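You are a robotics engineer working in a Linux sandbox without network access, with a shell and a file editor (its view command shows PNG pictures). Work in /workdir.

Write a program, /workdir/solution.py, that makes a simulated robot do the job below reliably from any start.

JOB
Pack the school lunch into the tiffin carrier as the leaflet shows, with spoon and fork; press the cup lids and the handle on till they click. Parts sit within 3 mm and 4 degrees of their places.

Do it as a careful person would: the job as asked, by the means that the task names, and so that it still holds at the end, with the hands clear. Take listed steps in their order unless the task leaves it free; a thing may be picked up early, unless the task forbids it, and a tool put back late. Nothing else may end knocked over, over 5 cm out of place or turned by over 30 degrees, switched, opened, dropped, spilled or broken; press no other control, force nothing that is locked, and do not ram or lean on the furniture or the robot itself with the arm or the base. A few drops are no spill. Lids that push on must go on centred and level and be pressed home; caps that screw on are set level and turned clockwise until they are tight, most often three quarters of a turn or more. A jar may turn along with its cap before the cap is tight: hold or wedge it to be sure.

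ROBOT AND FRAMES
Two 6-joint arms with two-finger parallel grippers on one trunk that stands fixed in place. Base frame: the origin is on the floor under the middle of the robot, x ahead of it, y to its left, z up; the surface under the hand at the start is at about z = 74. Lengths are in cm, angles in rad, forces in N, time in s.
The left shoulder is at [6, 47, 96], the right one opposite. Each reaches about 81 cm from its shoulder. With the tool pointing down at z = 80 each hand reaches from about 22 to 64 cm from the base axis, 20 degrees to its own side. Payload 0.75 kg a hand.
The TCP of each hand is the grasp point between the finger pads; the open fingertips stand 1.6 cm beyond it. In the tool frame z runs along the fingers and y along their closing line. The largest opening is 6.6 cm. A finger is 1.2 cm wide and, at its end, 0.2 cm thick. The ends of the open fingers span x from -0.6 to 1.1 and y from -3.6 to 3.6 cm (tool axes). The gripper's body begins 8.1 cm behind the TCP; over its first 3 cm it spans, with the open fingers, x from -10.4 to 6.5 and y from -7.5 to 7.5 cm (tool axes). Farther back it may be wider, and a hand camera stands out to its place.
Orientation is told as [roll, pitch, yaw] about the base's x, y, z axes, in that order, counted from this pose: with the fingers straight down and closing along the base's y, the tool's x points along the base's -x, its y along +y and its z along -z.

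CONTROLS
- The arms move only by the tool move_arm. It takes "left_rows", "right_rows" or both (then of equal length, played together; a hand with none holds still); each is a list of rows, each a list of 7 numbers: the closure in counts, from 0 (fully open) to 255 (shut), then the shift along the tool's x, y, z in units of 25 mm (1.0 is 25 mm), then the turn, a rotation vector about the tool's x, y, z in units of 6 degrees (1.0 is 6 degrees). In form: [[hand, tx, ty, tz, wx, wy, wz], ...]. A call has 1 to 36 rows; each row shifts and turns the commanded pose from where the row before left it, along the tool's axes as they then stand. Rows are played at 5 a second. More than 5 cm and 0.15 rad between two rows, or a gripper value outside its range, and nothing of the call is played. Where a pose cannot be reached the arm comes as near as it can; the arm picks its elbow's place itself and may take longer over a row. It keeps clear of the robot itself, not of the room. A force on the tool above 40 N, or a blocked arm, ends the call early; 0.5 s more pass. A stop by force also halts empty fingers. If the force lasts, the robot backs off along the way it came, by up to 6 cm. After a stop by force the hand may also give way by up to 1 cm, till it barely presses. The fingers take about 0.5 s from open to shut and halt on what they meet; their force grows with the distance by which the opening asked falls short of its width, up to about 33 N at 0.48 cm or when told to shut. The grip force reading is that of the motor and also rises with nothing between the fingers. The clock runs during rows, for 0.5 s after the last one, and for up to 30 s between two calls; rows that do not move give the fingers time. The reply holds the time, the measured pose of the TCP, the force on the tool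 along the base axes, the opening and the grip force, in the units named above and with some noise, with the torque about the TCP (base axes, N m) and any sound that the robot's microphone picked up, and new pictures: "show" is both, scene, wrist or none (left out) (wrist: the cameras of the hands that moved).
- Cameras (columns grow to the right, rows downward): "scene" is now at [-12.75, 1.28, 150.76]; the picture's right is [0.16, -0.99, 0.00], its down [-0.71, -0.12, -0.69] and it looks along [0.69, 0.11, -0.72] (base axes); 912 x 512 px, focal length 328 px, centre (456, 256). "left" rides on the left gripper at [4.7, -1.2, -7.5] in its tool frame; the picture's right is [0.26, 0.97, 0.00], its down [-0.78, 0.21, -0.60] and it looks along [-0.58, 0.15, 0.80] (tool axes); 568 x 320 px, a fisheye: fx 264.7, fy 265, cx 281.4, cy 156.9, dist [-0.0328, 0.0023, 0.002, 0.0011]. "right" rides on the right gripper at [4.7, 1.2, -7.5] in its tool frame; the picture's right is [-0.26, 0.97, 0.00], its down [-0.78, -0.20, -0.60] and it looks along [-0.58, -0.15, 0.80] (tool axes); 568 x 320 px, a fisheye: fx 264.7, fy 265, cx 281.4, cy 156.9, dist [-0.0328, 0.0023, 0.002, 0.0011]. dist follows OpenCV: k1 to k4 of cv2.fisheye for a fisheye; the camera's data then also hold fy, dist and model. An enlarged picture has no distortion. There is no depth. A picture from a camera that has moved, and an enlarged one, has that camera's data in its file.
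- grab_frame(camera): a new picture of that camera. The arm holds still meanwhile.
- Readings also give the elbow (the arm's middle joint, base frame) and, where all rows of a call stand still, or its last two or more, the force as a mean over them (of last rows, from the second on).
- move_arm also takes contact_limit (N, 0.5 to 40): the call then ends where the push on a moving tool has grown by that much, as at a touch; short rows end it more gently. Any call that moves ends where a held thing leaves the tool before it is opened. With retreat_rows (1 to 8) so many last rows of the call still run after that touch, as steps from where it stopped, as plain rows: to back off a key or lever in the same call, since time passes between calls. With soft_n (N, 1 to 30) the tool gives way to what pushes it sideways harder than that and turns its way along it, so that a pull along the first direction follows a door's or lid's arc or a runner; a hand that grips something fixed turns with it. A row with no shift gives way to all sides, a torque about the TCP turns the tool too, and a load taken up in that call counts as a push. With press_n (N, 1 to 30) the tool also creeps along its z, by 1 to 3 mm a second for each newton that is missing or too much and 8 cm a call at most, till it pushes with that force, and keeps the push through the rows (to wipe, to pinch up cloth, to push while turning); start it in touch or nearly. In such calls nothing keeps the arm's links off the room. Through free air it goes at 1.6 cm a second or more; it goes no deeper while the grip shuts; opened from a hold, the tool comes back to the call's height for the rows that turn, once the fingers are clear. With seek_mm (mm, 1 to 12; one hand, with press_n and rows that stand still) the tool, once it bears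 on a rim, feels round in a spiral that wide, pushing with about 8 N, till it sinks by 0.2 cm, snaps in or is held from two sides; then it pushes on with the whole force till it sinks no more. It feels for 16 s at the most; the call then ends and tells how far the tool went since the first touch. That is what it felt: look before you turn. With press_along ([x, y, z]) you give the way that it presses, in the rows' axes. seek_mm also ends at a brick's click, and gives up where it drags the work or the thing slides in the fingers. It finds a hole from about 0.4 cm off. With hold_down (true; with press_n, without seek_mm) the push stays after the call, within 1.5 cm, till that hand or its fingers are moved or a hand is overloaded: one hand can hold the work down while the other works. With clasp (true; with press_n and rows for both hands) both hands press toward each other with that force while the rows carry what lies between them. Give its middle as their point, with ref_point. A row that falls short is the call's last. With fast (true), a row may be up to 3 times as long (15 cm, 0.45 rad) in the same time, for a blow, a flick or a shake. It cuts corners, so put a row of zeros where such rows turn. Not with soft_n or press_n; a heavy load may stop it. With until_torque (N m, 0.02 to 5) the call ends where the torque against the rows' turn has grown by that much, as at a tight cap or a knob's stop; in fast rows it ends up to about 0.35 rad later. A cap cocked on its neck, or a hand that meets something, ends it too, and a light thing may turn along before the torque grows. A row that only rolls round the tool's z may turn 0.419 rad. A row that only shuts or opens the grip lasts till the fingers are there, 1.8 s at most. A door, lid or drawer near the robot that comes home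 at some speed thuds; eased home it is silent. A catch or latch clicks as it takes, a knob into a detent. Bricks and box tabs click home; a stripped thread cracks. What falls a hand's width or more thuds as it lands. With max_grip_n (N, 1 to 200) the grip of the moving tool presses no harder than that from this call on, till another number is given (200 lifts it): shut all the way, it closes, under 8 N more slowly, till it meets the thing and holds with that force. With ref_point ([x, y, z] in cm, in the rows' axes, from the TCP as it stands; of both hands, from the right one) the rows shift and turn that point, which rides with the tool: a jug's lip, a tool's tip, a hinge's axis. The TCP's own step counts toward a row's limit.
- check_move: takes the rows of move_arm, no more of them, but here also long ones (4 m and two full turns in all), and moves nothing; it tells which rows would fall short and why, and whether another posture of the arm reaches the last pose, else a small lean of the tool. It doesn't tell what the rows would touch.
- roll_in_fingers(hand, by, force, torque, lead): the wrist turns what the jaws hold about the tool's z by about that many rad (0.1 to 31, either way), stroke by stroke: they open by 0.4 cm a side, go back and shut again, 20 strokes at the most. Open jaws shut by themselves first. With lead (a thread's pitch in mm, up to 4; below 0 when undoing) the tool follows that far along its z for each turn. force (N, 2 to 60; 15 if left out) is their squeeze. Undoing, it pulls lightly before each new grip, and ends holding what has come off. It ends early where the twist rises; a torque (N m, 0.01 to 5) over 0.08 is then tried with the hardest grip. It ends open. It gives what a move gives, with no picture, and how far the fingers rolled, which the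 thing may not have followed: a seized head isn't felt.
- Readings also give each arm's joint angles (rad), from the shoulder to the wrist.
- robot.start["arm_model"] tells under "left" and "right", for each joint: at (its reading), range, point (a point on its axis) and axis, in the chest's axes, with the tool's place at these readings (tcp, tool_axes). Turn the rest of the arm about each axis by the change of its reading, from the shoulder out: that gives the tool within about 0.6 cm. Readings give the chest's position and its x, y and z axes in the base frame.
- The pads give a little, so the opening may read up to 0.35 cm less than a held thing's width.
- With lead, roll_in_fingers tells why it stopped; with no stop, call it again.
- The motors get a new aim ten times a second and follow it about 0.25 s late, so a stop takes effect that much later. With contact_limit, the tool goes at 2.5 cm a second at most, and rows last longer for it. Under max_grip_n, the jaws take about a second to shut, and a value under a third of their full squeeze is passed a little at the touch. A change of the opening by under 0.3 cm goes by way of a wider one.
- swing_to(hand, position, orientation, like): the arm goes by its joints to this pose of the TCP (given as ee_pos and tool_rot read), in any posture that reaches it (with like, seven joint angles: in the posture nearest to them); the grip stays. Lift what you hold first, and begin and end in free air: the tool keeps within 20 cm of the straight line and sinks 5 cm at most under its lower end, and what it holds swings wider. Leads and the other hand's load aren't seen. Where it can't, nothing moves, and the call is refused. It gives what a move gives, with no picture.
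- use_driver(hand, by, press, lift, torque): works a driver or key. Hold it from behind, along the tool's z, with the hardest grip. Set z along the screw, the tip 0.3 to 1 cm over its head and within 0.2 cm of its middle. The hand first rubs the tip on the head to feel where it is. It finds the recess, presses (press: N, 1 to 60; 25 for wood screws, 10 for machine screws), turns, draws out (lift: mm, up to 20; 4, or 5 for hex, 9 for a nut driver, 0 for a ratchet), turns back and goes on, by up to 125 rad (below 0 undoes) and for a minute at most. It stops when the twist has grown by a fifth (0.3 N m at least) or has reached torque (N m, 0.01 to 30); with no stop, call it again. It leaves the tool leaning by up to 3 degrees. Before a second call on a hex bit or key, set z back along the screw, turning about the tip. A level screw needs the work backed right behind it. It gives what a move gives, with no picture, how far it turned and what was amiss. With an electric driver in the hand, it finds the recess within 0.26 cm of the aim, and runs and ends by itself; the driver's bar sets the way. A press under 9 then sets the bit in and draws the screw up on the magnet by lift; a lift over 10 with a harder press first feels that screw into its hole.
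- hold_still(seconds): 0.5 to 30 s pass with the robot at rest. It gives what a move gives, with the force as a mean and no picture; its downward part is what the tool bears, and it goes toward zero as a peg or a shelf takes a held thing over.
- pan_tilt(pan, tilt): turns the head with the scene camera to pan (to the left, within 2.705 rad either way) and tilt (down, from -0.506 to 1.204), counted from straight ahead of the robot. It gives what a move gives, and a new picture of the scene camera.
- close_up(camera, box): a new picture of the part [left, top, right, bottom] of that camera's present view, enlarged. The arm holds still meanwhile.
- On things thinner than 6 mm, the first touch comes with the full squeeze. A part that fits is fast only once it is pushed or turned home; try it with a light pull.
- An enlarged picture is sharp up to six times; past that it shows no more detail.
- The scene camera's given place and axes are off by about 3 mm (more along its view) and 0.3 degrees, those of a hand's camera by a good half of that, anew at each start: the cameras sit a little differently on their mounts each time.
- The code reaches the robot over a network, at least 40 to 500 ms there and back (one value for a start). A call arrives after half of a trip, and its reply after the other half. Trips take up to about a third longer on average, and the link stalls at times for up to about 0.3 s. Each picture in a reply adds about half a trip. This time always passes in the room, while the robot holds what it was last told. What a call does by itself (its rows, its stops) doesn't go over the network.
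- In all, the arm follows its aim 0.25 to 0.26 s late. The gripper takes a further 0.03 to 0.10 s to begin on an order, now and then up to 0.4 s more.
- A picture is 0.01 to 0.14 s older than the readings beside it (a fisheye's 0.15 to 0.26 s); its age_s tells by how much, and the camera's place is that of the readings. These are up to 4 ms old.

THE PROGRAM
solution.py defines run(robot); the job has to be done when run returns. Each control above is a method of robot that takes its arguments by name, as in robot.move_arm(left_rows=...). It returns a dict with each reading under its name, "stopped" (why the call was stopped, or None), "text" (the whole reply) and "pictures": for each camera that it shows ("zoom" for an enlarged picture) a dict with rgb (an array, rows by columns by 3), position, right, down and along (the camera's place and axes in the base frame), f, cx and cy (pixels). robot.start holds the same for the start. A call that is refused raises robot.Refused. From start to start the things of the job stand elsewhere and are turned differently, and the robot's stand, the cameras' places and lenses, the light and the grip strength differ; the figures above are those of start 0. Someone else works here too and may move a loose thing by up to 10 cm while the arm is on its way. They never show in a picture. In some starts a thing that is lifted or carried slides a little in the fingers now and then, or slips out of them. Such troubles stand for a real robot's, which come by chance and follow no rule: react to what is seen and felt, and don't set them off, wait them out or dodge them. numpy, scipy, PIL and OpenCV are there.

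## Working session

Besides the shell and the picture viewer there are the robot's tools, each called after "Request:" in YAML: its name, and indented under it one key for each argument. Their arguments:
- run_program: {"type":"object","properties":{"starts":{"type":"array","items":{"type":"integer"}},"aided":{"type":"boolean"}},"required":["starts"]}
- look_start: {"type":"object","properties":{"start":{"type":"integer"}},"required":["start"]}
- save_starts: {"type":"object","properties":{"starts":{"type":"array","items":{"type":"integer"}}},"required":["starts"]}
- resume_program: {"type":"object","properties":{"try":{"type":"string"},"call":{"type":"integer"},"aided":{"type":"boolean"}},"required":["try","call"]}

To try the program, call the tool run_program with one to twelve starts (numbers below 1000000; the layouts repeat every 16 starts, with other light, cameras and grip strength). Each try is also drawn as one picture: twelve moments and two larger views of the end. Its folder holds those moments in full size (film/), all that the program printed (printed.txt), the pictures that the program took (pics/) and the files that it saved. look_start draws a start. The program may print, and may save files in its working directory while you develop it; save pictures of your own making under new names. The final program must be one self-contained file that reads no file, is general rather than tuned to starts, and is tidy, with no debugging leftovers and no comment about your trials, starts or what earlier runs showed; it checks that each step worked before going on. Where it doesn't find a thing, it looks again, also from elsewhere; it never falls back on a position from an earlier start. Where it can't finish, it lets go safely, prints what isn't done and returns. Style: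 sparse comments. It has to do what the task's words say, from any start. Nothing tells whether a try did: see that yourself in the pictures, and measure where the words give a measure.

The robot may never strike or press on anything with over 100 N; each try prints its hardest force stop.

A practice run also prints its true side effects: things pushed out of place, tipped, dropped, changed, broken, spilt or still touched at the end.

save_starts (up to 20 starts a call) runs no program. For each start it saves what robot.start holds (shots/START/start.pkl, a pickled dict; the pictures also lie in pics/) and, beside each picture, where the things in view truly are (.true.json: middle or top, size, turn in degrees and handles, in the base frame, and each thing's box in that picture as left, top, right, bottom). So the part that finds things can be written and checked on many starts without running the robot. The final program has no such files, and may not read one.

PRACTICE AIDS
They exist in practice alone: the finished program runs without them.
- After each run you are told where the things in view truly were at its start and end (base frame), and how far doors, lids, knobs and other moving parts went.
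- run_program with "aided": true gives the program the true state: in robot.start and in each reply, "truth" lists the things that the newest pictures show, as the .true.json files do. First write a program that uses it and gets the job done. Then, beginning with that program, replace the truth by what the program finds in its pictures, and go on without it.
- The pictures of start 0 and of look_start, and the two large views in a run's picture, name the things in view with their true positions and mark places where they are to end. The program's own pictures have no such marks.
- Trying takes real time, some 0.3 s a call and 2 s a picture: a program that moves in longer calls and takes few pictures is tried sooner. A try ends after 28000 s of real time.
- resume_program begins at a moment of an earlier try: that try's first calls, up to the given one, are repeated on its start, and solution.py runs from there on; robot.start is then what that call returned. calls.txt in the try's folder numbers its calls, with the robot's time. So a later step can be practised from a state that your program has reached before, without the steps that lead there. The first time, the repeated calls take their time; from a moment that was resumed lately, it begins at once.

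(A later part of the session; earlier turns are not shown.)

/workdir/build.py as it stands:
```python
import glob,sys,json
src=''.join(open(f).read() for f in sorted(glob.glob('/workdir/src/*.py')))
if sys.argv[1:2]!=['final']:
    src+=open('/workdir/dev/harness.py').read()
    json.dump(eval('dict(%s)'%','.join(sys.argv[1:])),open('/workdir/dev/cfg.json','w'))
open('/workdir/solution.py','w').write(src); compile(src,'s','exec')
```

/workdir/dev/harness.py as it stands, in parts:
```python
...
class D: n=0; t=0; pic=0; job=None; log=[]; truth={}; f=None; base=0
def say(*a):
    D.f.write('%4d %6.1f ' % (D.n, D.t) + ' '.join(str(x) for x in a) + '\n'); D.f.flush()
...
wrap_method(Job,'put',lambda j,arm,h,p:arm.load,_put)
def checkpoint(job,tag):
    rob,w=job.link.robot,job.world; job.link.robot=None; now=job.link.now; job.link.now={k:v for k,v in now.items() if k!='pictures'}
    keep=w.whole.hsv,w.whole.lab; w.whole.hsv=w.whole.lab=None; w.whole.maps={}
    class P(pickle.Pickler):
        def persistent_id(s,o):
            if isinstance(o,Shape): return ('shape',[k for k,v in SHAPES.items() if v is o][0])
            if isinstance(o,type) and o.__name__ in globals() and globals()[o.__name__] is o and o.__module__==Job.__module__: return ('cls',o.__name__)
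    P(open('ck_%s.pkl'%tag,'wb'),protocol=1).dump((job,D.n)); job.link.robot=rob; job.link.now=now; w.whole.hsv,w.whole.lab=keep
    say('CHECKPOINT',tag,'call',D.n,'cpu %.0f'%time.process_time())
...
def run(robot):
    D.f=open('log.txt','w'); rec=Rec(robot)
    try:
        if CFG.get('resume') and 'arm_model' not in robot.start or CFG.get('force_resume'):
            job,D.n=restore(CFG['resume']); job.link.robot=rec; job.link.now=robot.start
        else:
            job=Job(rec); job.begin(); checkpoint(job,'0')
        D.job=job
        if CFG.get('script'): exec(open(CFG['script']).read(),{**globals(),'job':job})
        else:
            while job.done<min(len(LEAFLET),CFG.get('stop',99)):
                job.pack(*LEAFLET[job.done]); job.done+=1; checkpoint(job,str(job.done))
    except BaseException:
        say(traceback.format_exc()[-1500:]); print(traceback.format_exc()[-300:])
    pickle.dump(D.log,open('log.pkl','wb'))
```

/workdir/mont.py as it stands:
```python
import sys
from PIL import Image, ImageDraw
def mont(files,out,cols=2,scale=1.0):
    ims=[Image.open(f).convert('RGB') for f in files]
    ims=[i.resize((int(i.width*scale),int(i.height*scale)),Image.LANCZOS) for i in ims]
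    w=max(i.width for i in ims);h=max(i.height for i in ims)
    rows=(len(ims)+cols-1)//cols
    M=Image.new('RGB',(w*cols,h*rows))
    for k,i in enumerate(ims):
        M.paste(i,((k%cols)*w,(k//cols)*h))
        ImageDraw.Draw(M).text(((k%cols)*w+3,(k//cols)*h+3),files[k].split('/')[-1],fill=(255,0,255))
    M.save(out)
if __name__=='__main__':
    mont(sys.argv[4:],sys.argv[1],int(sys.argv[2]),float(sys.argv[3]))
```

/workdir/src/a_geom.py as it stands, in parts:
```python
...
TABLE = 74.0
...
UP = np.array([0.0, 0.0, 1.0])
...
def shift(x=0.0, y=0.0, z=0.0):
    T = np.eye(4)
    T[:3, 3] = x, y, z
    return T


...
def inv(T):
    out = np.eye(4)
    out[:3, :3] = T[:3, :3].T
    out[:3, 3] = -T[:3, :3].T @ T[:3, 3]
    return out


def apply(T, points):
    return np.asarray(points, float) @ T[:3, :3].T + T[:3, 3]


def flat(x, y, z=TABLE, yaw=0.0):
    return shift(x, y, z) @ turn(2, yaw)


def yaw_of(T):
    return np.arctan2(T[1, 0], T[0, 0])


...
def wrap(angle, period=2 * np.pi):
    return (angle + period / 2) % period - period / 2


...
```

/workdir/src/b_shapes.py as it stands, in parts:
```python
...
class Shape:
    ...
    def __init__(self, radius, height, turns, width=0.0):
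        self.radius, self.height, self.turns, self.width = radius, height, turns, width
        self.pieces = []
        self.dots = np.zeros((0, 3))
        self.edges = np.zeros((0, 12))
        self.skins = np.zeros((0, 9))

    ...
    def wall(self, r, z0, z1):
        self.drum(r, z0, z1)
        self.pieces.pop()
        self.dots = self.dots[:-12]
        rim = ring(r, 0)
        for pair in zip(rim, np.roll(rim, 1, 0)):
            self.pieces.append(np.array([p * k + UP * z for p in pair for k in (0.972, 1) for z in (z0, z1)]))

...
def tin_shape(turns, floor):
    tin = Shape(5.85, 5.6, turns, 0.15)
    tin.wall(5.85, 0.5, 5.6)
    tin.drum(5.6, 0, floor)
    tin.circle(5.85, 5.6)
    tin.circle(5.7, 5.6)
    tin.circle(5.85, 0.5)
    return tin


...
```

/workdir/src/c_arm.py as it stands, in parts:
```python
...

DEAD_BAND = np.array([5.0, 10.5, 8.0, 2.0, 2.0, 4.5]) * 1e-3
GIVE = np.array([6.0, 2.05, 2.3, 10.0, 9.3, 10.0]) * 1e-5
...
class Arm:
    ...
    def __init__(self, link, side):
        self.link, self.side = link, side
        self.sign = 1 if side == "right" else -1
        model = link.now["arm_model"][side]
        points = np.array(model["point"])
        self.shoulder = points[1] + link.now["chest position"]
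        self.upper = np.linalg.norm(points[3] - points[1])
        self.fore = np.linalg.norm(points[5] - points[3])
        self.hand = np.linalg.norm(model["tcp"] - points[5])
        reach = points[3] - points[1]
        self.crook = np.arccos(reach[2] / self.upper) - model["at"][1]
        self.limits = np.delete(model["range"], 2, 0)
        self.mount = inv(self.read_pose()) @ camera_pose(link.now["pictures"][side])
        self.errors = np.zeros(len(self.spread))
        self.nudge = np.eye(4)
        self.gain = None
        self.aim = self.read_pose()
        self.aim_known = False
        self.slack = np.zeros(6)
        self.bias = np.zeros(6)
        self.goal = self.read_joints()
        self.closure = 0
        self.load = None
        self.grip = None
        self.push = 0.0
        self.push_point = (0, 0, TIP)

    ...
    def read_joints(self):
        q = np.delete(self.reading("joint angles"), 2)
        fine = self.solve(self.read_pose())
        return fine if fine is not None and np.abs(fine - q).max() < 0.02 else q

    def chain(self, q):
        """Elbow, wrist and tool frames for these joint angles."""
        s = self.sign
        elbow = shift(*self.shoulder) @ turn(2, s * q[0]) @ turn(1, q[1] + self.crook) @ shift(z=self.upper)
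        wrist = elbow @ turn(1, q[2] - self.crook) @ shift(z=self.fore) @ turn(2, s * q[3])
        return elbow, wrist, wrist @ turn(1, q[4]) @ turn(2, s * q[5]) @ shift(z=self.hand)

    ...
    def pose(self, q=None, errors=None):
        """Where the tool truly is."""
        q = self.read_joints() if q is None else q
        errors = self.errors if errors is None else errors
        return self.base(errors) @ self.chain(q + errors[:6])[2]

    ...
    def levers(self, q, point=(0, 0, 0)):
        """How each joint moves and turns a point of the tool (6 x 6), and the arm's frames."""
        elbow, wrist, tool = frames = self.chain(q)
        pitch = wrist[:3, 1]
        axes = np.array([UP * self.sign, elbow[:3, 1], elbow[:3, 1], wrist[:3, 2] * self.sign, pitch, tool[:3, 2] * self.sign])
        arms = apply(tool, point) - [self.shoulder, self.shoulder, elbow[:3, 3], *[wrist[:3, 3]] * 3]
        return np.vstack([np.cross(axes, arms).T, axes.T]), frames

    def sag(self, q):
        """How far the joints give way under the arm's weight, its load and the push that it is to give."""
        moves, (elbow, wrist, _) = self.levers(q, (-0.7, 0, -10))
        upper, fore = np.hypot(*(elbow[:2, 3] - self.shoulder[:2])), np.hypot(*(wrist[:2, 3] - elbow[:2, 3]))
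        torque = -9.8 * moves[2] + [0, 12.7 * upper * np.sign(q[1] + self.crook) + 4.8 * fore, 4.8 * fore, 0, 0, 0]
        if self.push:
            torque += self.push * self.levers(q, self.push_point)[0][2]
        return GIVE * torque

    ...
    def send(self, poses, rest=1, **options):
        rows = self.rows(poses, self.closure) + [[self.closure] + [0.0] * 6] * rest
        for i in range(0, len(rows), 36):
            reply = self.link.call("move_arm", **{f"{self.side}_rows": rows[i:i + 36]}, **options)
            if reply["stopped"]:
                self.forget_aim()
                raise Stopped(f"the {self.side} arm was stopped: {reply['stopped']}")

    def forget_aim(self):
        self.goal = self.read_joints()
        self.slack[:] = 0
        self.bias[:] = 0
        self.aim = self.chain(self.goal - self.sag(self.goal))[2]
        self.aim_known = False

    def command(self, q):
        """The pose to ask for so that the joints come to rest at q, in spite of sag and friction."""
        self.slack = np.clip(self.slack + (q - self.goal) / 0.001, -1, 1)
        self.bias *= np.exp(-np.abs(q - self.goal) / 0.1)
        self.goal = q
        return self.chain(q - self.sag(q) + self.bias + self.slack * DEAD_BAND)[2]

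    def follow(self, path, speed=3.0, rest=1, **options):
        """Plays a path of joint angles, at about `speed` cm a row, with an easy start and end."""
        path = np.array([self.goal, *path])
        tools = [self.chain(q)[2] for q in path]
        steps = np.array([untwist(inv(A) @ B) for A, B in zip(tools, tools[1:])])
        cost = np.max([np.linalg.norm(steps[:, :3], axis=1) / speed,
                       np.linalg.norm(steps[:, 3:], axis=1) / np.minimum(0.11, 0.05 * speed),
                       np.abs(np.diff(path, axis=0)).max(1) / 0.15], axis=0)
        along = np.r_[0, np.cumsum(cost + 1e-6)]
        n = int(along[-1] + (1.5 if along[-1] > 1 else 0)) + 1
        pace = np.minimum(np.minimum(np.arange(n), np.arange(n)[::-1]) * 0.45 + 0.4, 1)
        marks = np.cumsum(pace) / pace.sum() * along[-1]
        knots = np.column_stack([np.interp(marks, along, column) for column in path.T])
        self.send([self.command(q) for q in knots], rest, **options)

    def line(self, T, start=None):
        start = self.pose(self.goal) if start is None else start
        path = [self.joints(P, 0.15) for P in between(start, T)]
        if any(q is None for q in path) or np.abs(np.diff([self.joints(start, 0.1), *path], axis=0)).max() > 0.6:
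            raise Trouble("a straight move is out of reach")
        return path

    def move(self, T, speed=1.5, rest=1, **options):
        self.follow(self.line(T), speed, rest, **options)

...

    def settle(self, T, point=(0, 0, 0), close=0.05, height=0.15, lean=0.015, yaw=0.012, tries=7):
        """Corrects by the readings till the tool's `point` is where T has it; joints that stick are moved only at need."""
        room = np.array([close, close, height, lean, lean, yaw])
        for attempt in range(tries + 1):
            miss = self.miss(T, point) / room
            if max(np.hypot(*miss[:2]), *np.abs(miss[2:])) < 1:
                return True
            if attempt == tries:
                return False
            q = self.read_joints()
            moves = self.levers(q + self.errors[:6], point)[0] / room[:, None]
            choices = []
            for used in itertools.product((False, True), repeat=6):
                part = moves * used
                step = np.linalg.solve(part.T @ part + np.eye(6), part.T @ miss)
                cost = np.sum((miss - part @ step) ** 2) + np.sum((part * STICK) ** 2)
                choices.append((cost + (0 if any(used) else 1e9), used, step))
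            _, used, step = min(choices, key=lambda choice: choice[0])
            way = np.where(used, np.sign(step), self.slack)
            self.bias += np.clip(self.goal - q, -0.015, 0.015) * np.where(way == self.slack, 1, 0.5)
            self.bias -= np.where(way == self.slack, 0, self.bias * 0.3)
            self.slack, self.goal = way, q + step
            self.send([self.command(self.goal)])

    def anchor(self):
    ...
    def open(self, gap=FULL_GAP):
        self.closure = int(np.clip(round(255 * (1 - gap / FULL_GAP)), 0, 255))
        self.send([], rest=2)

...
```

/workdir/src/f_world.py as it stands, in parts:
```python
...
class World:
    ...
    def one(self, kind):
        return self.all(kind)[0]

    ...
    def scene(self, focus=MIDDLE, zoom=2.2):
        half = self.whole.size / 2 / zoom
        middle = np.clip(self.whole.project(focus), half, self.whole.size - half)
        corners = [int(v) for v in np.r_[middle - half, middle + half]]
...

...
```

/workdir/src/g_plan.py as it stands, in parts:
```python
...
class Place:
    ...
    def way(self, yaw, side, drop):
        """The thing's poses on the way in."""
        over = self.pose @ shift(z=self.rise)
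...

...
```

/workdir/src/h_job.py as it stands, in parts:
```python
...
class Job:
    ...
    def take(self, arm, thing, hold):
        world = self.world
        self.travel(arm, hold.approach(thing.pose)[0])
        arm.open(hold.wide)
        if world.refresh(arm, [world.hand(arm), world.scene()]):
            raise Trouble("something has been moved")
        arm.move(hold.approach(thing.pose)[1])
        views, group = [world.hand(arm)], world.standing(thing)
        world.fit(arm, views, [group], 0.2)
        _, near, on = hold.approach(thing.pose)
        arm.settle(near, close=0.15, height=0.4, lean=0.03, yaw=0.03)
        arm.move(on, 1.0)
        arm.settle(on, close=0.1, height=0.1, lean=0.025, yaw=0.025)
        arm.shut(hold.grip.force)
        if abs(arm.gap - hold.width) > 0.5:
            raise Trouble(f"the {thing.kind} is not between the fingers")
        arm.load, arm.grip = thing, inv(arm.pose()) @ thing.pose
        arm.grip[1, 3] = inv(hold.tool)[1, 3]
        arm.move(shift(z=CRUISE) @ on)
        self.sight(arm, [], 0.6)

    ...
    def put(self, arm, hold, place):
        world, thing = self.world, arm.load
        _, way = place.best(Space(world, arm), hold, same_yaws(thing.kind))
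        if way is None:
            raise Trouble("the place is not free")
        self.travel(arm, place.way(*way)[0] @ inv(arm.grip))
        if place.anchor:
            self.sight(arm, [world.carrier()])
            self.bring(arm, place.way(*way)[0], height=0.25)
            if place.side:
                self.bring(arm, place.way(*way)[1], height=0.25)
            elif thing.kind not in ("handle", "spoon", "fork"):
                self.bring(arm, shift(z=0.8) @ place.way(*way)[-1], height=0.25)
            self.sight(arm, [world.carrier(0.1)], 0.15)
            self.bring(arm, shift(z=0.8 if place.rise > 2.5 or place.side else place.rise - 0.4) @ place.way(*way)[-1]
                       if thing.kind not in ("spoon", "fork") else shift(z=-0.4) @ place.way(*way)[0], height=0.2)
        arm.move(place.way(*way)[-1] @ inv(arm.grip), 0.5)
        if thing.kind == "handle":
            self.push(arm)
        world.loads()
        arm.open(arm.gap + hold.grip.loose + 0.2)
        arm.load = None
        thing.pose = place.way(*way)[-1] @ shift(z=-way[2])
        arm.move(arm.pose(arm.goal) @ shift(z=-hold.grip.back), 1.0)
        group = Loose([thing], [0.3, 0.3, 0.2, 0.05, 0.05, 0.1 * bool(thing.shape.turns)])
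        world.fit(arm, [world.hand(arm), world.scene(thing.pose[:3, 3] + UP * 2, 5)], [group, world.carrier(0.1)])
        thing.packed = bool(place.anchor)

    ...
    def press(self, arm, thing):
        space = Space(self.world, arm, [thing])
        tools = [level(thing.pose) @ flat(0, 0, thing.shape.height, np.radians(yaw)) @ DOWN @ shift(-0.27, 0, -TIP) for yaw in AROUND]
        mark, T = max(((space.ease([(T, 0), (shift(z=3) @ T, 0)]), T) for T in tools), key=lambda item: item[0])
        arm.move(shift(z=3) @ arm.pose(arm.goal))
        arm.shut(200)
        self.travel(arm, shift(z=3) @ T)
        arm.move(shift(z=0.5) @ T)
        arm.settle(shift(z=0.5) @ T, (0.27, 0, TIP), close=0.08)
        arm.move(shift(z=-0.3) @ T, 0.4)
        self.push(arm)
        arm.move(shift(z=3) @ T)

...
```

```bash
cd /workdir
python3 - <<'E'
import re
p='/workdir/src/c_arm.py'; s=open(p).read()
s=s.replace('''DEAD_BAND = np.array([5.0, 10.5, 8.0, 2.0, 2.0, 4.5]) * 1e-3''','''DEAD_BAND = np.array([4.0, 12.5, 6.5, 1.5, 1.5, 5.0]) * 1e-3''')
s=s.replace('''        self.bias = np.zeros(6)
        self.goal = self.read_joints()
        self.closure''','''        self.bias = np.array([0, -0.0025, 0.001, 0, 0, 0])
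        self.band = DEAD_BAND.copy()
        self.goal = self.read_joints()
        self.closure''')
s=s.replace('''        if self.push:
            torque +=''','''        if self.load:
            torque -= self.load.shape.weight * self.levers(q, self.grip[:3, 3])[0][2]
        if self.push:
            torque +=''')
s=s.replace('''        self.slack[:] = 0
        self.bias[:] = 0
        self.aim = self.chain(self.goal''','''        self.slack[:] = 0
        self.aim = self.chain(self.goal''')
s=s.replace('''        self.slack[:] = 0
        self.bias[:] = 0
        self.aim = self.chain(q''','''        self.slack[:] = 0
        self.aim = self.chain(q''')
s=s.replace('''        self.bias *= np.exp(-np.abs(q - self.goal) / 0.1)
        self.goal = q
        return self.chain(q - self.sag(q) + self.bias + self.slack * DEAD_BAND)[2]
''','''        self.goal = q
        return self.chain(q - self.sag(q) + self.bias + self.slack * self.band)[2]

    def learn(self, driven):
        """Updates sag and friction from where the joints that were driven through free air came to rest."""
        short = np.clip(self.goal - self.read_joints(), -0.008, 0.008) * driven * (np.abs(self.slack) > 0.9)
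        self.bias += short * [0.1, 0.4, 0.3, 0.03, 0.05, 0.03]
        self.band = np.clip(self.band + short * self.slack * [0.15, 0.15, 0.15, 0.03, 0.03, 0.05], DEAD_BAND / 2, DEAD_BAND * 2)
''')
s=s.replace('''    def follow(self, path, speed=3.0, rest=1, **options):
        """Plays a path of joint angles, at about `speed` cm a row, with an easy start and end."""
        path = np.array([self.goal, *path])''','''    def follow(self, path, speed=3.0, free=True):
        """Plays a path of joint angles, at about `speed` cm a row, with an easy start and end."""
        self.goal = self.read_joints()
        path = np.array([self.goal, *path])''')
s=s.replace('''        self.send([self.command(q) for q in knots], rest, **options)
''','''        self.send([self.command(q) for q in knots], rest=2)
        if free:
            self.learn(np.abs(path[-1] - path[0]) > 0.004)
''')
s=s.replace('''        start = self.pose(self.goal) if start is None else start''','''        start = self.pose() if start is None else start''')
s=s.replace('''    def move(self, T, speed=1.5, rest=1, **options):
        self.follow(self.line(T), speed, rest, **options)''','''    def move(self, T, speed=1.5, free=True):
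        self.follow(self.line(T), speed, free)''')
s=s.replace("close=0.05, height=0.15, lean=0.015, yaw=0.012, tries=7","close=0.09, height=0.15, lean=0.02, yaw=0.02, tries=6")
s=s.replace('''            way = np.where(used, np.sign(step), self.slack)
            self.bias += np.clip(self.goal - q, -0.015, 0.015) * np.where(way == self.slack, 1, 0.5)
            self.bias -= np.where(way == self.slack, 0, self.bias * 0.3)
            self.slack, self.goal = way, q + step
            self.send([self.command(self.goal)])
''','''            self.slack, self.goal = np.where(used, np.sign(step), self.slack / 2), q + step
            self.send([self.command(self.goal)])
            self.learn(used)
''')
open(p,'w').write(s)
p='/workdir/src/b_shapes.py'; s=open(p).read()
s=s.replace('''        self.pieces = []
        self.dots = np.zeros((0, 3))''','''        self.weight = 0.3
        self.pieces = []
        self.dots = np.zeros((0, 3))''')
s=s.replace('''    tin.wall(5.85, 0.5, 5.6)''','''    tin.weight = 1 + floor
    tin.wall(5.85, 0.5, 5.6)''')
open(p,'w').write(s)
p='/workdir/src/h_job.py'; s=open(p).read()
s=s.replace("arm.move(place.way(*way)[-1] @ inv(arm.grip), 0.5)","arm.move(shift(z=-0.25) @ place.way(*way)[-1] @ inv(arm.grip), 0.5, False)")
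s=s.replace("arm.move(shift(z=-0.3) @ T, 0.4)","arm.move(shift(z=-0.3) @ T, 0.4, False)")
s=s.replace("arm.settle(on, close=0.1, height=0.1,","arm.settle(on, close=0.12, height=0.12,")
open(p,'w').write(s)
p='/workdir/dev/harness.py'; s=open(p).read()
s=s.replace('''        D.job=job
''','''        D.job=job
        for a in job.arms:
            if not hasattr(a,'band'): a.band=DEAD_BAND.copy(); a.bias=np.array([0,-.0025,.001,0,0,0])
        job.world.things=[t for t in job.world.things if t.pose[0,3]<70]
''')
s=s.replace('''def checkpoint(job,tag):
''','''TN={'tiffin carrier frame':'frame','tiffin carrier lid':'lid','boiled egg half':'egg','sweet rice fritter':'fritter','tiffin spoon':'spoon','tiffin fork':'fork','carrier handle':'handle'}
def tell_truth(job):
    if not D.truth: return
    job.world.scene(job.world.one('frame').pose[:3,3]+UP*8,2.5); T=D.truth; F=[t for t in T if 'frame' in t['name']]
    if not F: return
    F=F[0]; y0=yaw_of(job.world.one('frame').pose); y=y0+wrap(np.radians(F['yaw'])-y0,np.pi); P=inv(flat(*F['centre'][:2],TABLE,y)); o=['frame %s yaw %.1f tilt %.1f mine %s %.1f'%(F['centre'],F['yaw'],F['tilt'],job.world.one('frame').pose[:2,3],np.degrees(y0))]
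    for t in T:
        c=apply(P,t['centre'])
        if t is not F and np.hypot(*c[:2])<9: o.append('%s %s z%s yaw %.1f tilt %.1f'%(TN.get(t['name'],t['name']),c[:2],np.array(t['foot_top_z'])-TABLE,np.degrees(wrap(np.radians(t['yaw'])-y)),t['tilt']))
    say('TRUTH',' | '.join(o))
def checkpoint(job,tag):
    tell_truth(job)
''')
open(p,'w').write(s)
E
python3 build.py stop=6 moves=1 "resume='/workdir/runs/010_start3/ck_1.pkl'" force_resume=1
```

```text
(no output)
```

Request:
resume_program:
  try: "010_start3"
  call: 82
  aided: true

```text
start 3: the program ran to its end; ended at 349 s after 123 calls; force stops 0; side effects: none; picture: runs/013_start3/film.png
truly, at the start (base frame, cm): tiffin carrier frame middle [52.9, 22.5, 83.8], turned -90.0 degrees; noodle tin middle [59.5, 38.7, 76.8], turned 89.0 degrees; plain tin middle [56.0, 53.4, 76.8], turned 98.0 degrees; divided tin middle [59.1, 5.7, 76.8], turned 106.0 degrees; tiffin carrier lid middle [59.4, -11.0, 75.4], turned 88.0 degrees; boiled egg half middle [30.5, 30.1, 75.0], turned -145.0 degrees; boiled egg half middle [47.3, 34.8, 75.0], turned -93.0 degrees; sweet rice fritter middle [28.8, 44.6, 75.4], turned 18.0 degrees; sweet rice fritter middle [32.6, 38.1, 75.9], turned 105.0 degrees; sweet rice fritter middle [37.8, 48.5, 75.8], turned -54.0 degrees; sweet rice fritter middle [32.5, 60.0, 75.4], turned -30.0 degrees; stew cup middle [32.7, 2.2, 75.5], turned -165.0 degrees; sauce cup middle [44.4, 5.8, 75.5], turned 37.0 degrees; tiffin spoon middle [34.7, -8.1, 81.1], turned -89.0 degrees; tiffin fork middle [41.1, -8.0, 81.1], turned -89.0 degrees; carrier handle middle [40.6, 23.1, 76.4], turned 85.0 degrees
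truly, at the end (base frame, cm): tiffin carrier frame middle [53.2, 22.2, 83.8], turned -88.0 degrees; noodle tin middle [53.2, 22.2, 77.2], turned -13.0 degrees; plain tin middle [53.1, 22.1, 82.2], turned 11.0 degrees; divided tin middle [59.1, 5.7, 76.8], turned 106.0 degrees; tiffin carrier lid middle [59.4, -11.0, 75.4], turned 88.0 degrees; boiled egg half middle [55.6, 22.3, 78.1], turned -89.0 degrees; boiled egg half middle [50.7, 22.2, 78.1], turned -89.0 degrees; sweet rice fritter middle [28.8, 44.6, 75.4], turned 18.0 degrees; sweet rice fritter middle [32.6, 38.1, 75.9], turned 105.0 degrees; sweet rice fritter middle [37.8, 48.5, 75.8], turned -54.0 degrees; sweet rice fritter middle [32.5, 60.0, 75.4], turned -30.0 degrees; stew cup middle [32.7, 2.2, 75.5], turned -165.0 degrees; sauce cup middle [53.5, 19.2, 81.7], turned -1.0 degrees; tiffin spoon middle [34.7, -8.1, 81.1], turned -89.0 degrees; tiffin fork middle [41.1, -8.0, 81.1], turned -89.0 degrees; carrier handle middle [40.6, 23.1, 76.4], turned 85.0 degrees
oint(job,str(job.done))
    ~~~~~~~~^^^^^^^^^^^^^^^^^^^^
  File "solution.py", line 1570, in pack
    self.relay(thing, place)
    ~~~~~~~~~~^^^^^^^^^^^^^^
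  File "solution.py", line 1555, in relay
    raise GiveUp(f"the {thing.kind} is out of reach")
<run_path>.GiveUp: the stew cup is out of reach
```

```bash
cd /workdir; cut -c1-420 runs/013_start3/log.txt
```

```text
  82    0.0 TAKE left egg [30.49 30.11 74.04] lean 6
  86  166.2   fit f0086 cam [0.02 -0.03 0.06 | 0.1 0.1 -0.0]
  87  170.7   move z5.8 [0.02 -0.00 0.04 | -0.2 -0.1 -0.2] F [-5.0, 3.1, 1.7]
  88  170.7   fit f0088 cam [0.00 -0.00 0.00 | -0.0 0.0 0.0] egg 1.00/85 [-0.00 0.01 0.01 | 0.1 0.7 -0.5]
  88  170.7   settle True 0 [0.06 0.02 0.05 | -0.5 0.6 -0.7]
  89  173.1   move z2.6 [0.27 -0.08 0.07 | -0.2 -0.5 -0.1] F [0.0, -0.4, 1.6]
  90  174.2   settle True 1 [0.09 -0.05 -0.04 | -0.0 0.1 -0.2]
  91  176.8   shut 4.98 8.1
  92  179.0   move z9.1 [0.03 -0.05 -0.04 | -0.0 0.3 -0.1] F [-0.3, 0.1, -4.4]
  94  179.0   fit f0094 cam [-0.01 -0.02 -0.00 | 0.0 -0.0 -0.0] egg 0.96/81 [-0.05 0.02 -0.03 | 0.9 -1.7 0.7]
  94  179.0   grip off [0.03 0.05 0.08 | 1.4 -1.0 0.8] gap 4.98
  97  186.7   fit f0097 cam [-0.17 0.23 -0.02 | 0.4 0.1 0.0] egg 0.82/148 [-0.25 -0.06 0.21 | 1.5 0.0 -0.9] frame 0.69/657 [0.07 -0.12 0.00 | 0.0 0.0 -0.4]
  98  188.8   move z9.7 [0.20 -0.06 0.15 | -0.2 -0.6 -0.1] F [2.5, -1.3, -2.7]
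  99  189.8   settle True 1 [-0.02 0.01 0.18 | 0.0 0.0 -0.0]
 100  191.7   move z7.5 [-0.09 0.02 -0.15 | -0.1 -0.0 0.1] F [-1.6, 0.3, 2.6]
 100  191.7   settle True 0 [-0.08 0.02 -0.16 | -0.1 -0.0 0.1]
 102  191.7   fit f0102 cam [-0.02 0.04 0.09 | 0.4 0.1 -0.0] egg 0.92/148 [0.01 -0.02 -0.02 | 0.2 0.2 0.0] frame 0.71/655 [-0.01 0.04 0.00 | 0.0 0.0 0.1]
 103  193.7   move z7.4 [0.12 -0.05 0.40 | -0.1 -0.4 0.2] F [16.8, -7.4, -2.4]
 108  198.9   settle True 5 [-0.01 0.03 -0.15 | 0.1 -0.3 0.1]
 109  200.8   move z6.4 [-0.03 -0.02 -0.07 | -0.1 -0.0 0.0] F [-3.6, 1.5, 2.2]
 111  204.6   move z9.5 [-0.04 -0.03 0.06 | -0.2 -0.1 -0.0] F [1.1, -1.1, -4.2]
 113  204.6   fit f0113 cam [0.03 -0.03 -0.02 | 0.3 -0.1 0.3] egg 0.96/170 [-0.02 0.10 -0.16 | 0.9 -0.2 -1.0] frame 0.69/700 [-0.01 0.05 0.00 | 0.0 0.0 0.5]
 113  204.6 PUT egg [ 0.05 -0.15 -0.16] lean 0.9 yaw -1.5
 114  204.6 TRUTH frame [53.0, 22.4, 83.8] yaw -90.0 tilt 0.0 mine [53.2  22.28] -89.5 | noodle tin [0. 0.] z[0.4 6. ] yaw 75.0 tilt 0.0 | egg [0.  2.5] z[3.2 5.1] yaw -1.0 tilt 0.0
 114  204.6 CHECKPOINT 2 call 114 cpu 7
 114  204.6 TAKE left egg [47.36 34.8  74.07] lean 10
 118  215.0   fit f0118 cam [0.02 0.04 0.07 | 0.1 0.0 -0.1] spoon 0.48/276 [0.01 0.00 0.00 | 0.2 -0.0 0.6]
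 119  219.2   move z5.8 [-0.08 0.06 -0.04 | 0.1 0.2 0.4] F [-1.1, 0.7, 2.7]
 120  219.2   fit f0120 cam [-0.00 -0.00 0.01 | -0.0 0.0 0.0] egg 0.95/85 [0.00 0.04 0.07 | 0.2 0.5 0.1]
 121  220.6   settle True 1 [0.04 0.03 0.07 | -0.6 -0.0 -0.2]
 122  222.6   move z2.8 [0.19 -0.02 0.07 | -0.2 -0.1 -0.1] F [-6.1, 1.7, 1.8]
 123  223.7   settle True 1 [0.01 0.06 0.04 | -0.1 0.3 -0.2]
 124  226.3   shut 4.97 7.6
 125  228.6   move z9.3 [-0.20 0.09 -0.23 | 0.4 0.5 0.2] F [0.4, -0.8, -4.8]
 127  228.6   fit f0127 cam [-0.07 -0.03 0.02 | 0.0 -0.0 -0.0] egg 0.91/119 [-0.01 -0.02 0.07 | 1.5 -0.2 0.2]
 127  228.6   grip off [0.03 0.07 0.01 | 1.7 0.1 0.4] gap 4.97
 130  234.5   fit f0130 cam [-0.04 0.03 -0.02 | 0.1 -0.1 -0.0] egg 0.89/110 [-0.00 -0.05 0.04 | -0.5 -1.6 0.2] frame 0.80/463 [0.07 -0.03 -0.00 | 0.0 0.0 -1.4]
 131  236.5   move z9.5 [-0.07 -0.01 0.09 | -0.2 -0.3 -0.0] F [-8.7, 4.4, 1.2]
 131  236.5   settle True 0 [-0.06 -0.02 0.08 | -0.2 -0.3 -0.0]
 132  238.4   move z7.0 [0.09 0.18 -0.07 | 0.1 -0.2 0.0] F [0.4, -0.1, 3.3]
 134  240.5   settle True 2 [0.06 -0.03 -0.09 | -0.4 -0.0 -0.4]
 136  240.5   fit f0136 cam [-0.06 -0.04 0.10 | -0.0 -0.1 0.1] egg 0.94/110 [-0.02 -0.06 0.03 | -0.0 0.4 0.3] frame 0.74/456 [0.09 0.12 0.00 | 0.0 0.0 1.4]
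 137  242.6   move z6.9 [-0.05 -0.03 -0.09 | -0.1 0.3 -0.1] F [-6.6, 4.0, 2.9]
 137  242.6   settle True 0 [-0.06 -0.04 -0.09 | -0.1 0.3 -0.1]
 138  244.4   move z5.8 [0.05 0.04 -0.09 | 0.2 0.0 -0.4] F [0.6, -1.1, 2.4]
 140  247.7   move z9.0 [0.12 -0.01 0.06 | -0.1 -0.4 0.0] F [0.9, 0.3, -4.1]
 142  247.7   fit f0142 cam [0.04 -0.02 -0.09 | -0.1 -0.1 -0.0] egg 0.97/156 [-0.07 0.20 -0.12 | 0.9 -0.3 0.6] frame 0.79/516 [0.06 0.05 -0.00 | -0.0 0.0 1.1]
 142  247.7 PUT egg [-0.04 -0.25 -0.12] lean 1.0 yaw -0.4
 143  247.7 TRUTH frame [53.2, 22.2, 83.8] yaw -88.0 tilt 0.0 mine [53.43 22.11] -88.3 | noodle tin [0. 0.] z[0.4 6. ] yaw 75.0 tilt 0.0 | egg [-0.01  2.5 ] z[3.2 5.1] yaw -1.0 tilt 0.0 | egg [-0.09 -2.5 ] z[3.2 5.1] yaw -1.0 tilt 0.0
 143  247.7 CHECKPOINT 3 call 143 cpu 12
 143  247.7 TAKE left plain tin [56.09 53.34 73.99] lean 0
 147  260.3   fit f0147 cam [-0.05 -0.06 0.12 | 0.1 -0.1 -0.1]
 148  263.9   move z8.4 [0.08 -0.24 -0.02 | 0.2 -0.0 -0.3] F [-9.8, -0.6, 1.3]
 149  263.9   fit f0149 cam [-0.00 0.01 -0.01 | 0.1 -0.0 -0.0] plain tin 0.88/137 [-0.03 -0.01 -0.00 | 0.0 -0.0 -0.0]
 152  267.3   settle True 3 [-0.14 -0.01 -0.06 | 0.2 0.3 -0.1]
 153  269.4   move z5.2 [0.05 0.00 0.11 | -0.0 -0.1 0.1] F [-0.6, 1.2, 1.6]
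 153  269.4   settle True 0 [0.05 0.00 0.11 | -0.0 -0.1 0.1]
 154  271.0   shut 0.3 32.3
 155  273.3   move z11.7 [-0.16 0.07 0.01 | -0.1 -0.1 -0.1] F [1.1, 0.3, -4.9]
 157  273.3   fit f0157 cam [-0.06 0.09 0.01 | -0.0 -0.1 0.0] plain tin 0.66/231 [-0.13 -0.07 -0.05 | 0.4 -0.5 1.1]
 157  273.3   grip off [-0.04 -0.01 -0.13 | 0.4 -0.5 1.1] gap 0.3
 161  284.5   fit f0161 cam [0.05 0.10 -0.05 | -0.0 0.0 0.0] plain tin 0.75/171 [-0.02 0.03 0.11 | -1.2 0.6 0.2] frame 0.80/185 [0.01 -0.02 0.00 | 0.0 -0.0 -0.0]
 162  286.6   move z11.8 [0.04 0.02 -0.01 | 0.0 -0.2 -0.1] F [-3.8, 1.9, -2.6]
 162  286.6   settle True 0 [0.06 0.01 0.00 | 0.0 -0.2 -0.1]
 163  289.0   move z11.8 [0.06 0.06 -0.08 | -0.0 -0.4 0.0] F [-8.2, 3.7, 0.1]
 169  295.3   settle True 6 [0.04 0.07 -0.07 | -0.1 -0.4 -0.1]
 171  295.3   fit f0171 cam [-0.02 0.10 -0.10 | -0.1 -0.0 -0.0] plain tin 0.81/176 [-0.01 -0.01 -0.03 | -0.4 0.1 0.1] frame 0.70/468 [0.02 0.02 -0.00 | 0.0 0.0 -0.1]
 172  297.5   move z11.5 [-0.06 0.19 -0.11 | -0.0 0.2 -0.1] F [0.8, -1.6, 1.5]
 173  298.6   settle True 1 [0.02 -0.03 -0.09 | -0.5 -0.1 0.0]
 174  300.4   move z10.5 [0.07 0.11 -0.33 | 0.2 0.3 0.1] F [0.7, -0.8, 5.7]
 176  303.7   move z13.7 [0.13 -0.01 -0.12 | 0.1 -0.1 -0.1] F [0.2, -1.7, -4.8]
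 178  303.7   fit f0178 cam [-0.03 -0.14 0.17 | -0.0 -0.1 -0.0] plain tin 0.81/253 [0.08 -0.08 0.10 | 1.0 0.8 -0.0] frame 0.74/454 [0.00 -0.04 0.00 | 0.0 0.0 0.0]
 178  303.7 PUT plain tin [ 0.08 -0.05  0.1 ] lean 1.3 
 179  303.7 TRUTH frame [53.2, 22.2, 83.8] yaw -88.0 tilt 0.0 mine [53.42 22.13] -87.6 | noodle tin [0. 0.] z[0.4 6. ] yaw 75.0 tilt 0.0 | plain tin [0.  0.1] z[ 5.4 11. ] yaw 98.0 tilt 0.0 | egg [-0.01  2.5 ] z[3.2 5.1] yaw -1.0 tilt 0.0 | egg [-0.09 -2.5 ] z[3.2 5.1] yaw -1.0 tilt 0.0
 179  303.7 CHECKPOINT 4 call 179 cpu 21
 179  303.7 TAKE left sauce cup [44.44  5.57 73.99] lean 21
 183  315.2   fit f0183 cam [0.02 0.03 0.13 | 0.1 -0.0 0.2] frame 0.82/208 [-0.10 0.32 0.00 | -0.0 0.0 -2.1] spoon 0.48/277 [0.00 -0.00 0.00 | 0.3 0.0 0.7]
 184  318.7   move z6.7 [0.11 0.07 -0.07 | -0.1 -0.1 0.0] F [0.4, -0.8, 3.4]
 185  318.7   fit f0185 cam [0.00 -0.03 0.02 | -0.0 -0.0 -0.0] sauce cup 0.96/90 [-0.03 0.01 0.00 | 0.0 0.0 -0.0]
 185  318.7   settle True 0 [0.08 0.08 -0.03 | -0.0 -0.1 0.0]
 186  321.1   move z3.7 [0.06 -0.07 0.01 | -0.2 0.0 0.2] F [-6.7, 5.5, 2.7]
 186  321.1   settle True 0 [0.06 -0.07 0.01 | -0.2 0.0 0.2]
 187  323.7   shut 4.32 9.9
 188  325.9   move z10.2 [-0.10 -0.13 0.11 | -0.1 0.2 -0.1] F [1.6, -0.7, -5.2]
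 190  325.9   fit f0190 cam [-0.02 0.04 0.02 | -0.0 -0.0 0.0] sauce cup 0.78/89 [-0.17 0.00 0.07 | 2.8 2.6 -1.2]
 190  325.9   grip off [0.09 0.02 0.12 | 2.8 3.0 -1.5] gap 4.32
 193  334.2   fit f0193 cam [0.06 0.02 0.15 | 0.1 0.2 -0.3] sauce cup 0.87/114 [-0.02 0.10 -0.12 | -2.3 -2.2 0.9] frame 0.68/738 [0.12 -0.31 0.00 | 0.0 0.0 0.4]
 194  336.9   move z15.5 [0.04 -0.04 0.12 | -0.1 -0.3 0.0] F [-9.4, 4.8, -1.4]
 194  336.9   settle True 0 [0.06 -0.05 0.12 | -0.1 -0.3 0.0]
 195  339.3   move z10.0 [0.01 0.06 -0.08 | -0.0 0.2 0.0] F [2.6, -0.4, 2.6]
 195  339.3   settle True 0 [0.00 0.06 -0.08 | -0.0 0.2 0.0]
 197  339.3   fit f0197 cam [0.07 -0.01 -0.05 | 0.0 0.1 -0.1] sauce cup 0.96/112 [0.03 0.06 0.06 | -0.4 -0.4 0.2] frame 0.71/613 [0.01 0.02 0.00 | 0.0 0.0 0.2]
 198  341.5   move z10.1 [0.10 -0.05 0.04 | -0.2 -0.2 -0.1] F [-8.9, 4.8, 0.6]
 199  342.6   settle True 1 [-0.03 -0.05 -0.02 | -0.1 0.1 -0.2]
 200  344.4   move z9.0 [-0.25 0.19 -0.95 | 0.6 0.9 -0.6] F [-0.5, 1.4, 11.1]
 202  348.0   move z12.0 [0.08 0.04 -0.16 | 0.1 0.1 0.1] F [9.4, -3.8, -2.6]
 204  348.0   fit f0204 cam [-0.07 -0.06 0.03 | -0.2 -0.0 0.1] sauce cup 0.73/133 [0.25 -0.19 0.27 | 2.6 3.3 0.0] frame 0.76/795 [0.03 -0.18 -0.00 | -0.0 0.0 1.0]
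 204  348.0 PUT sauce cup [0.28 0.2  0.27] lean 4.2 
 205  348.0 TRUTH frame [53.2, 22.2, 83.8] yaw -88.0 tilt 0.0 mine [53.27 22.08] -88.2 | noodle tin [0. 0.] z[0.4 6. ] yaw 75.0 tilt 0.0 | plain tin [ 0.1 -0.1] z[ 5.4 11. ] yaw 99.0 tilt 0.0 | egg [-0.02  2.4 ] z[3.2 5.1] yaw -1.0 tilt 0.0 | egg [-0.09 -2.5 ] z[3.2 5.1] yaw -1.0 tilt 0.0 | sauce cup [3.01 0.2 ] z[6.2 9.3] yaw 87.0 tilt 0.0
 205  348.0 CHECKPOINT 5 call 205 cpu 32
 205  348.0 Traceback (most recent call last):
  File "solution.py", line 1685, in run
    job.pack(*LEAFLET[job.done]); job.done+=1; checkpoint(job,str(job.done))
    ~~~~~~~~^^^^^^^^^^^^^^^^^^^^
  File "solution.py", line 1570, in pack
    self.relay(thing, place)
    ~~~~~~~~~~^^^^^^^^^^^^^^
  File "solution.py", line 1555, in relay
    raise GiveUp(f"the {thing.kind} is out of reach")
<run_path>.GiveUp: the stew cup is out of reach
```

View /workdir/runs/013_start3/film.png

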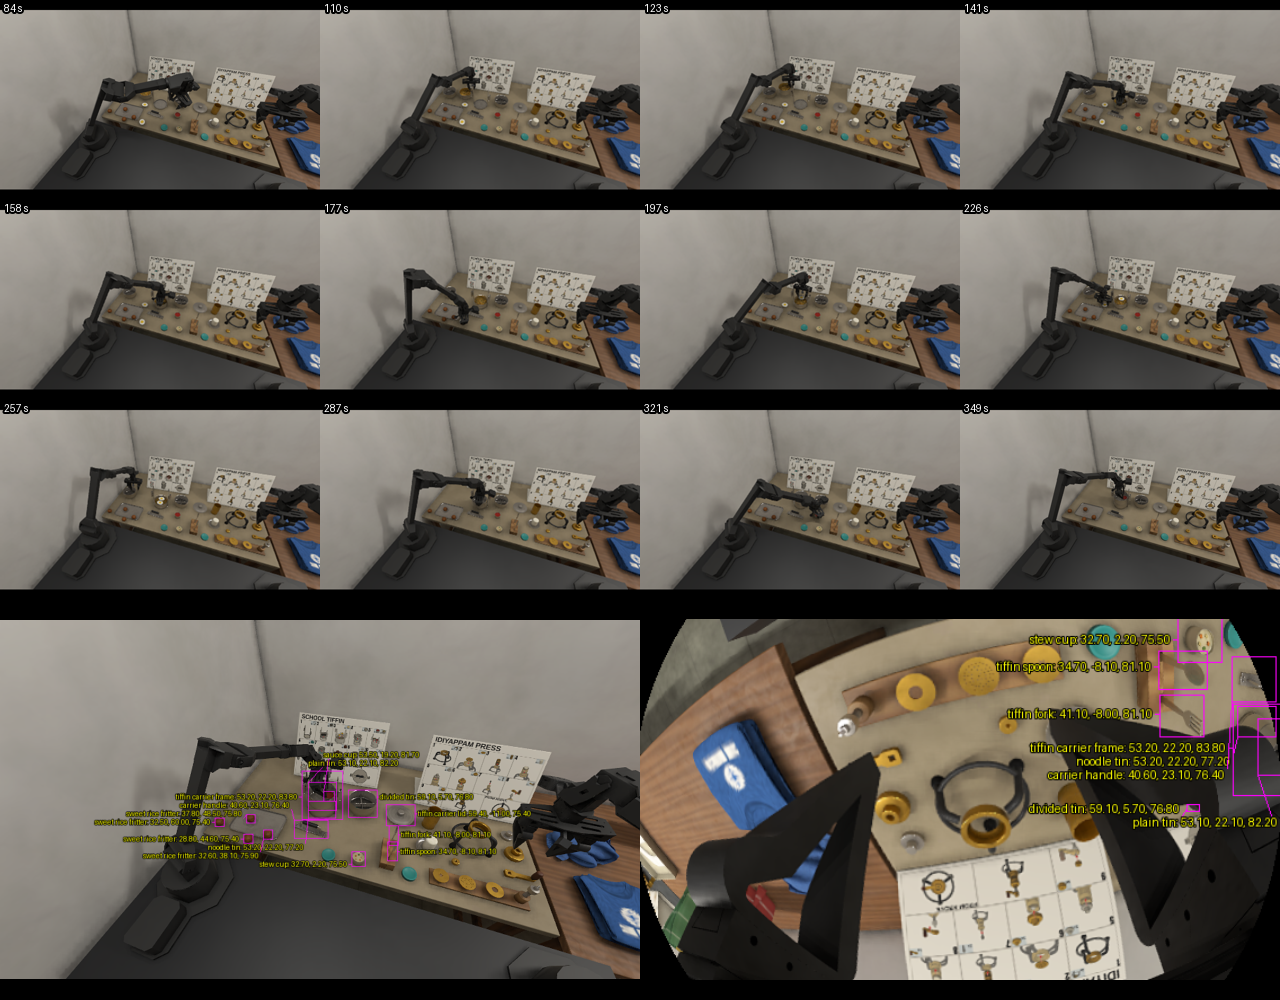

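```bash
cd /workdir && python3 mont.py pics/a.png 2 0.8 runs/013_start3/f0130.jpg runs/013_start3/f0136.jpg runs/013_start3/f0142.jpg runs/013_start3/f0171.jpg runs/013_start3/f0197.jpg runs/013_start3/f0204.jpg
```

```text
(no output)
```

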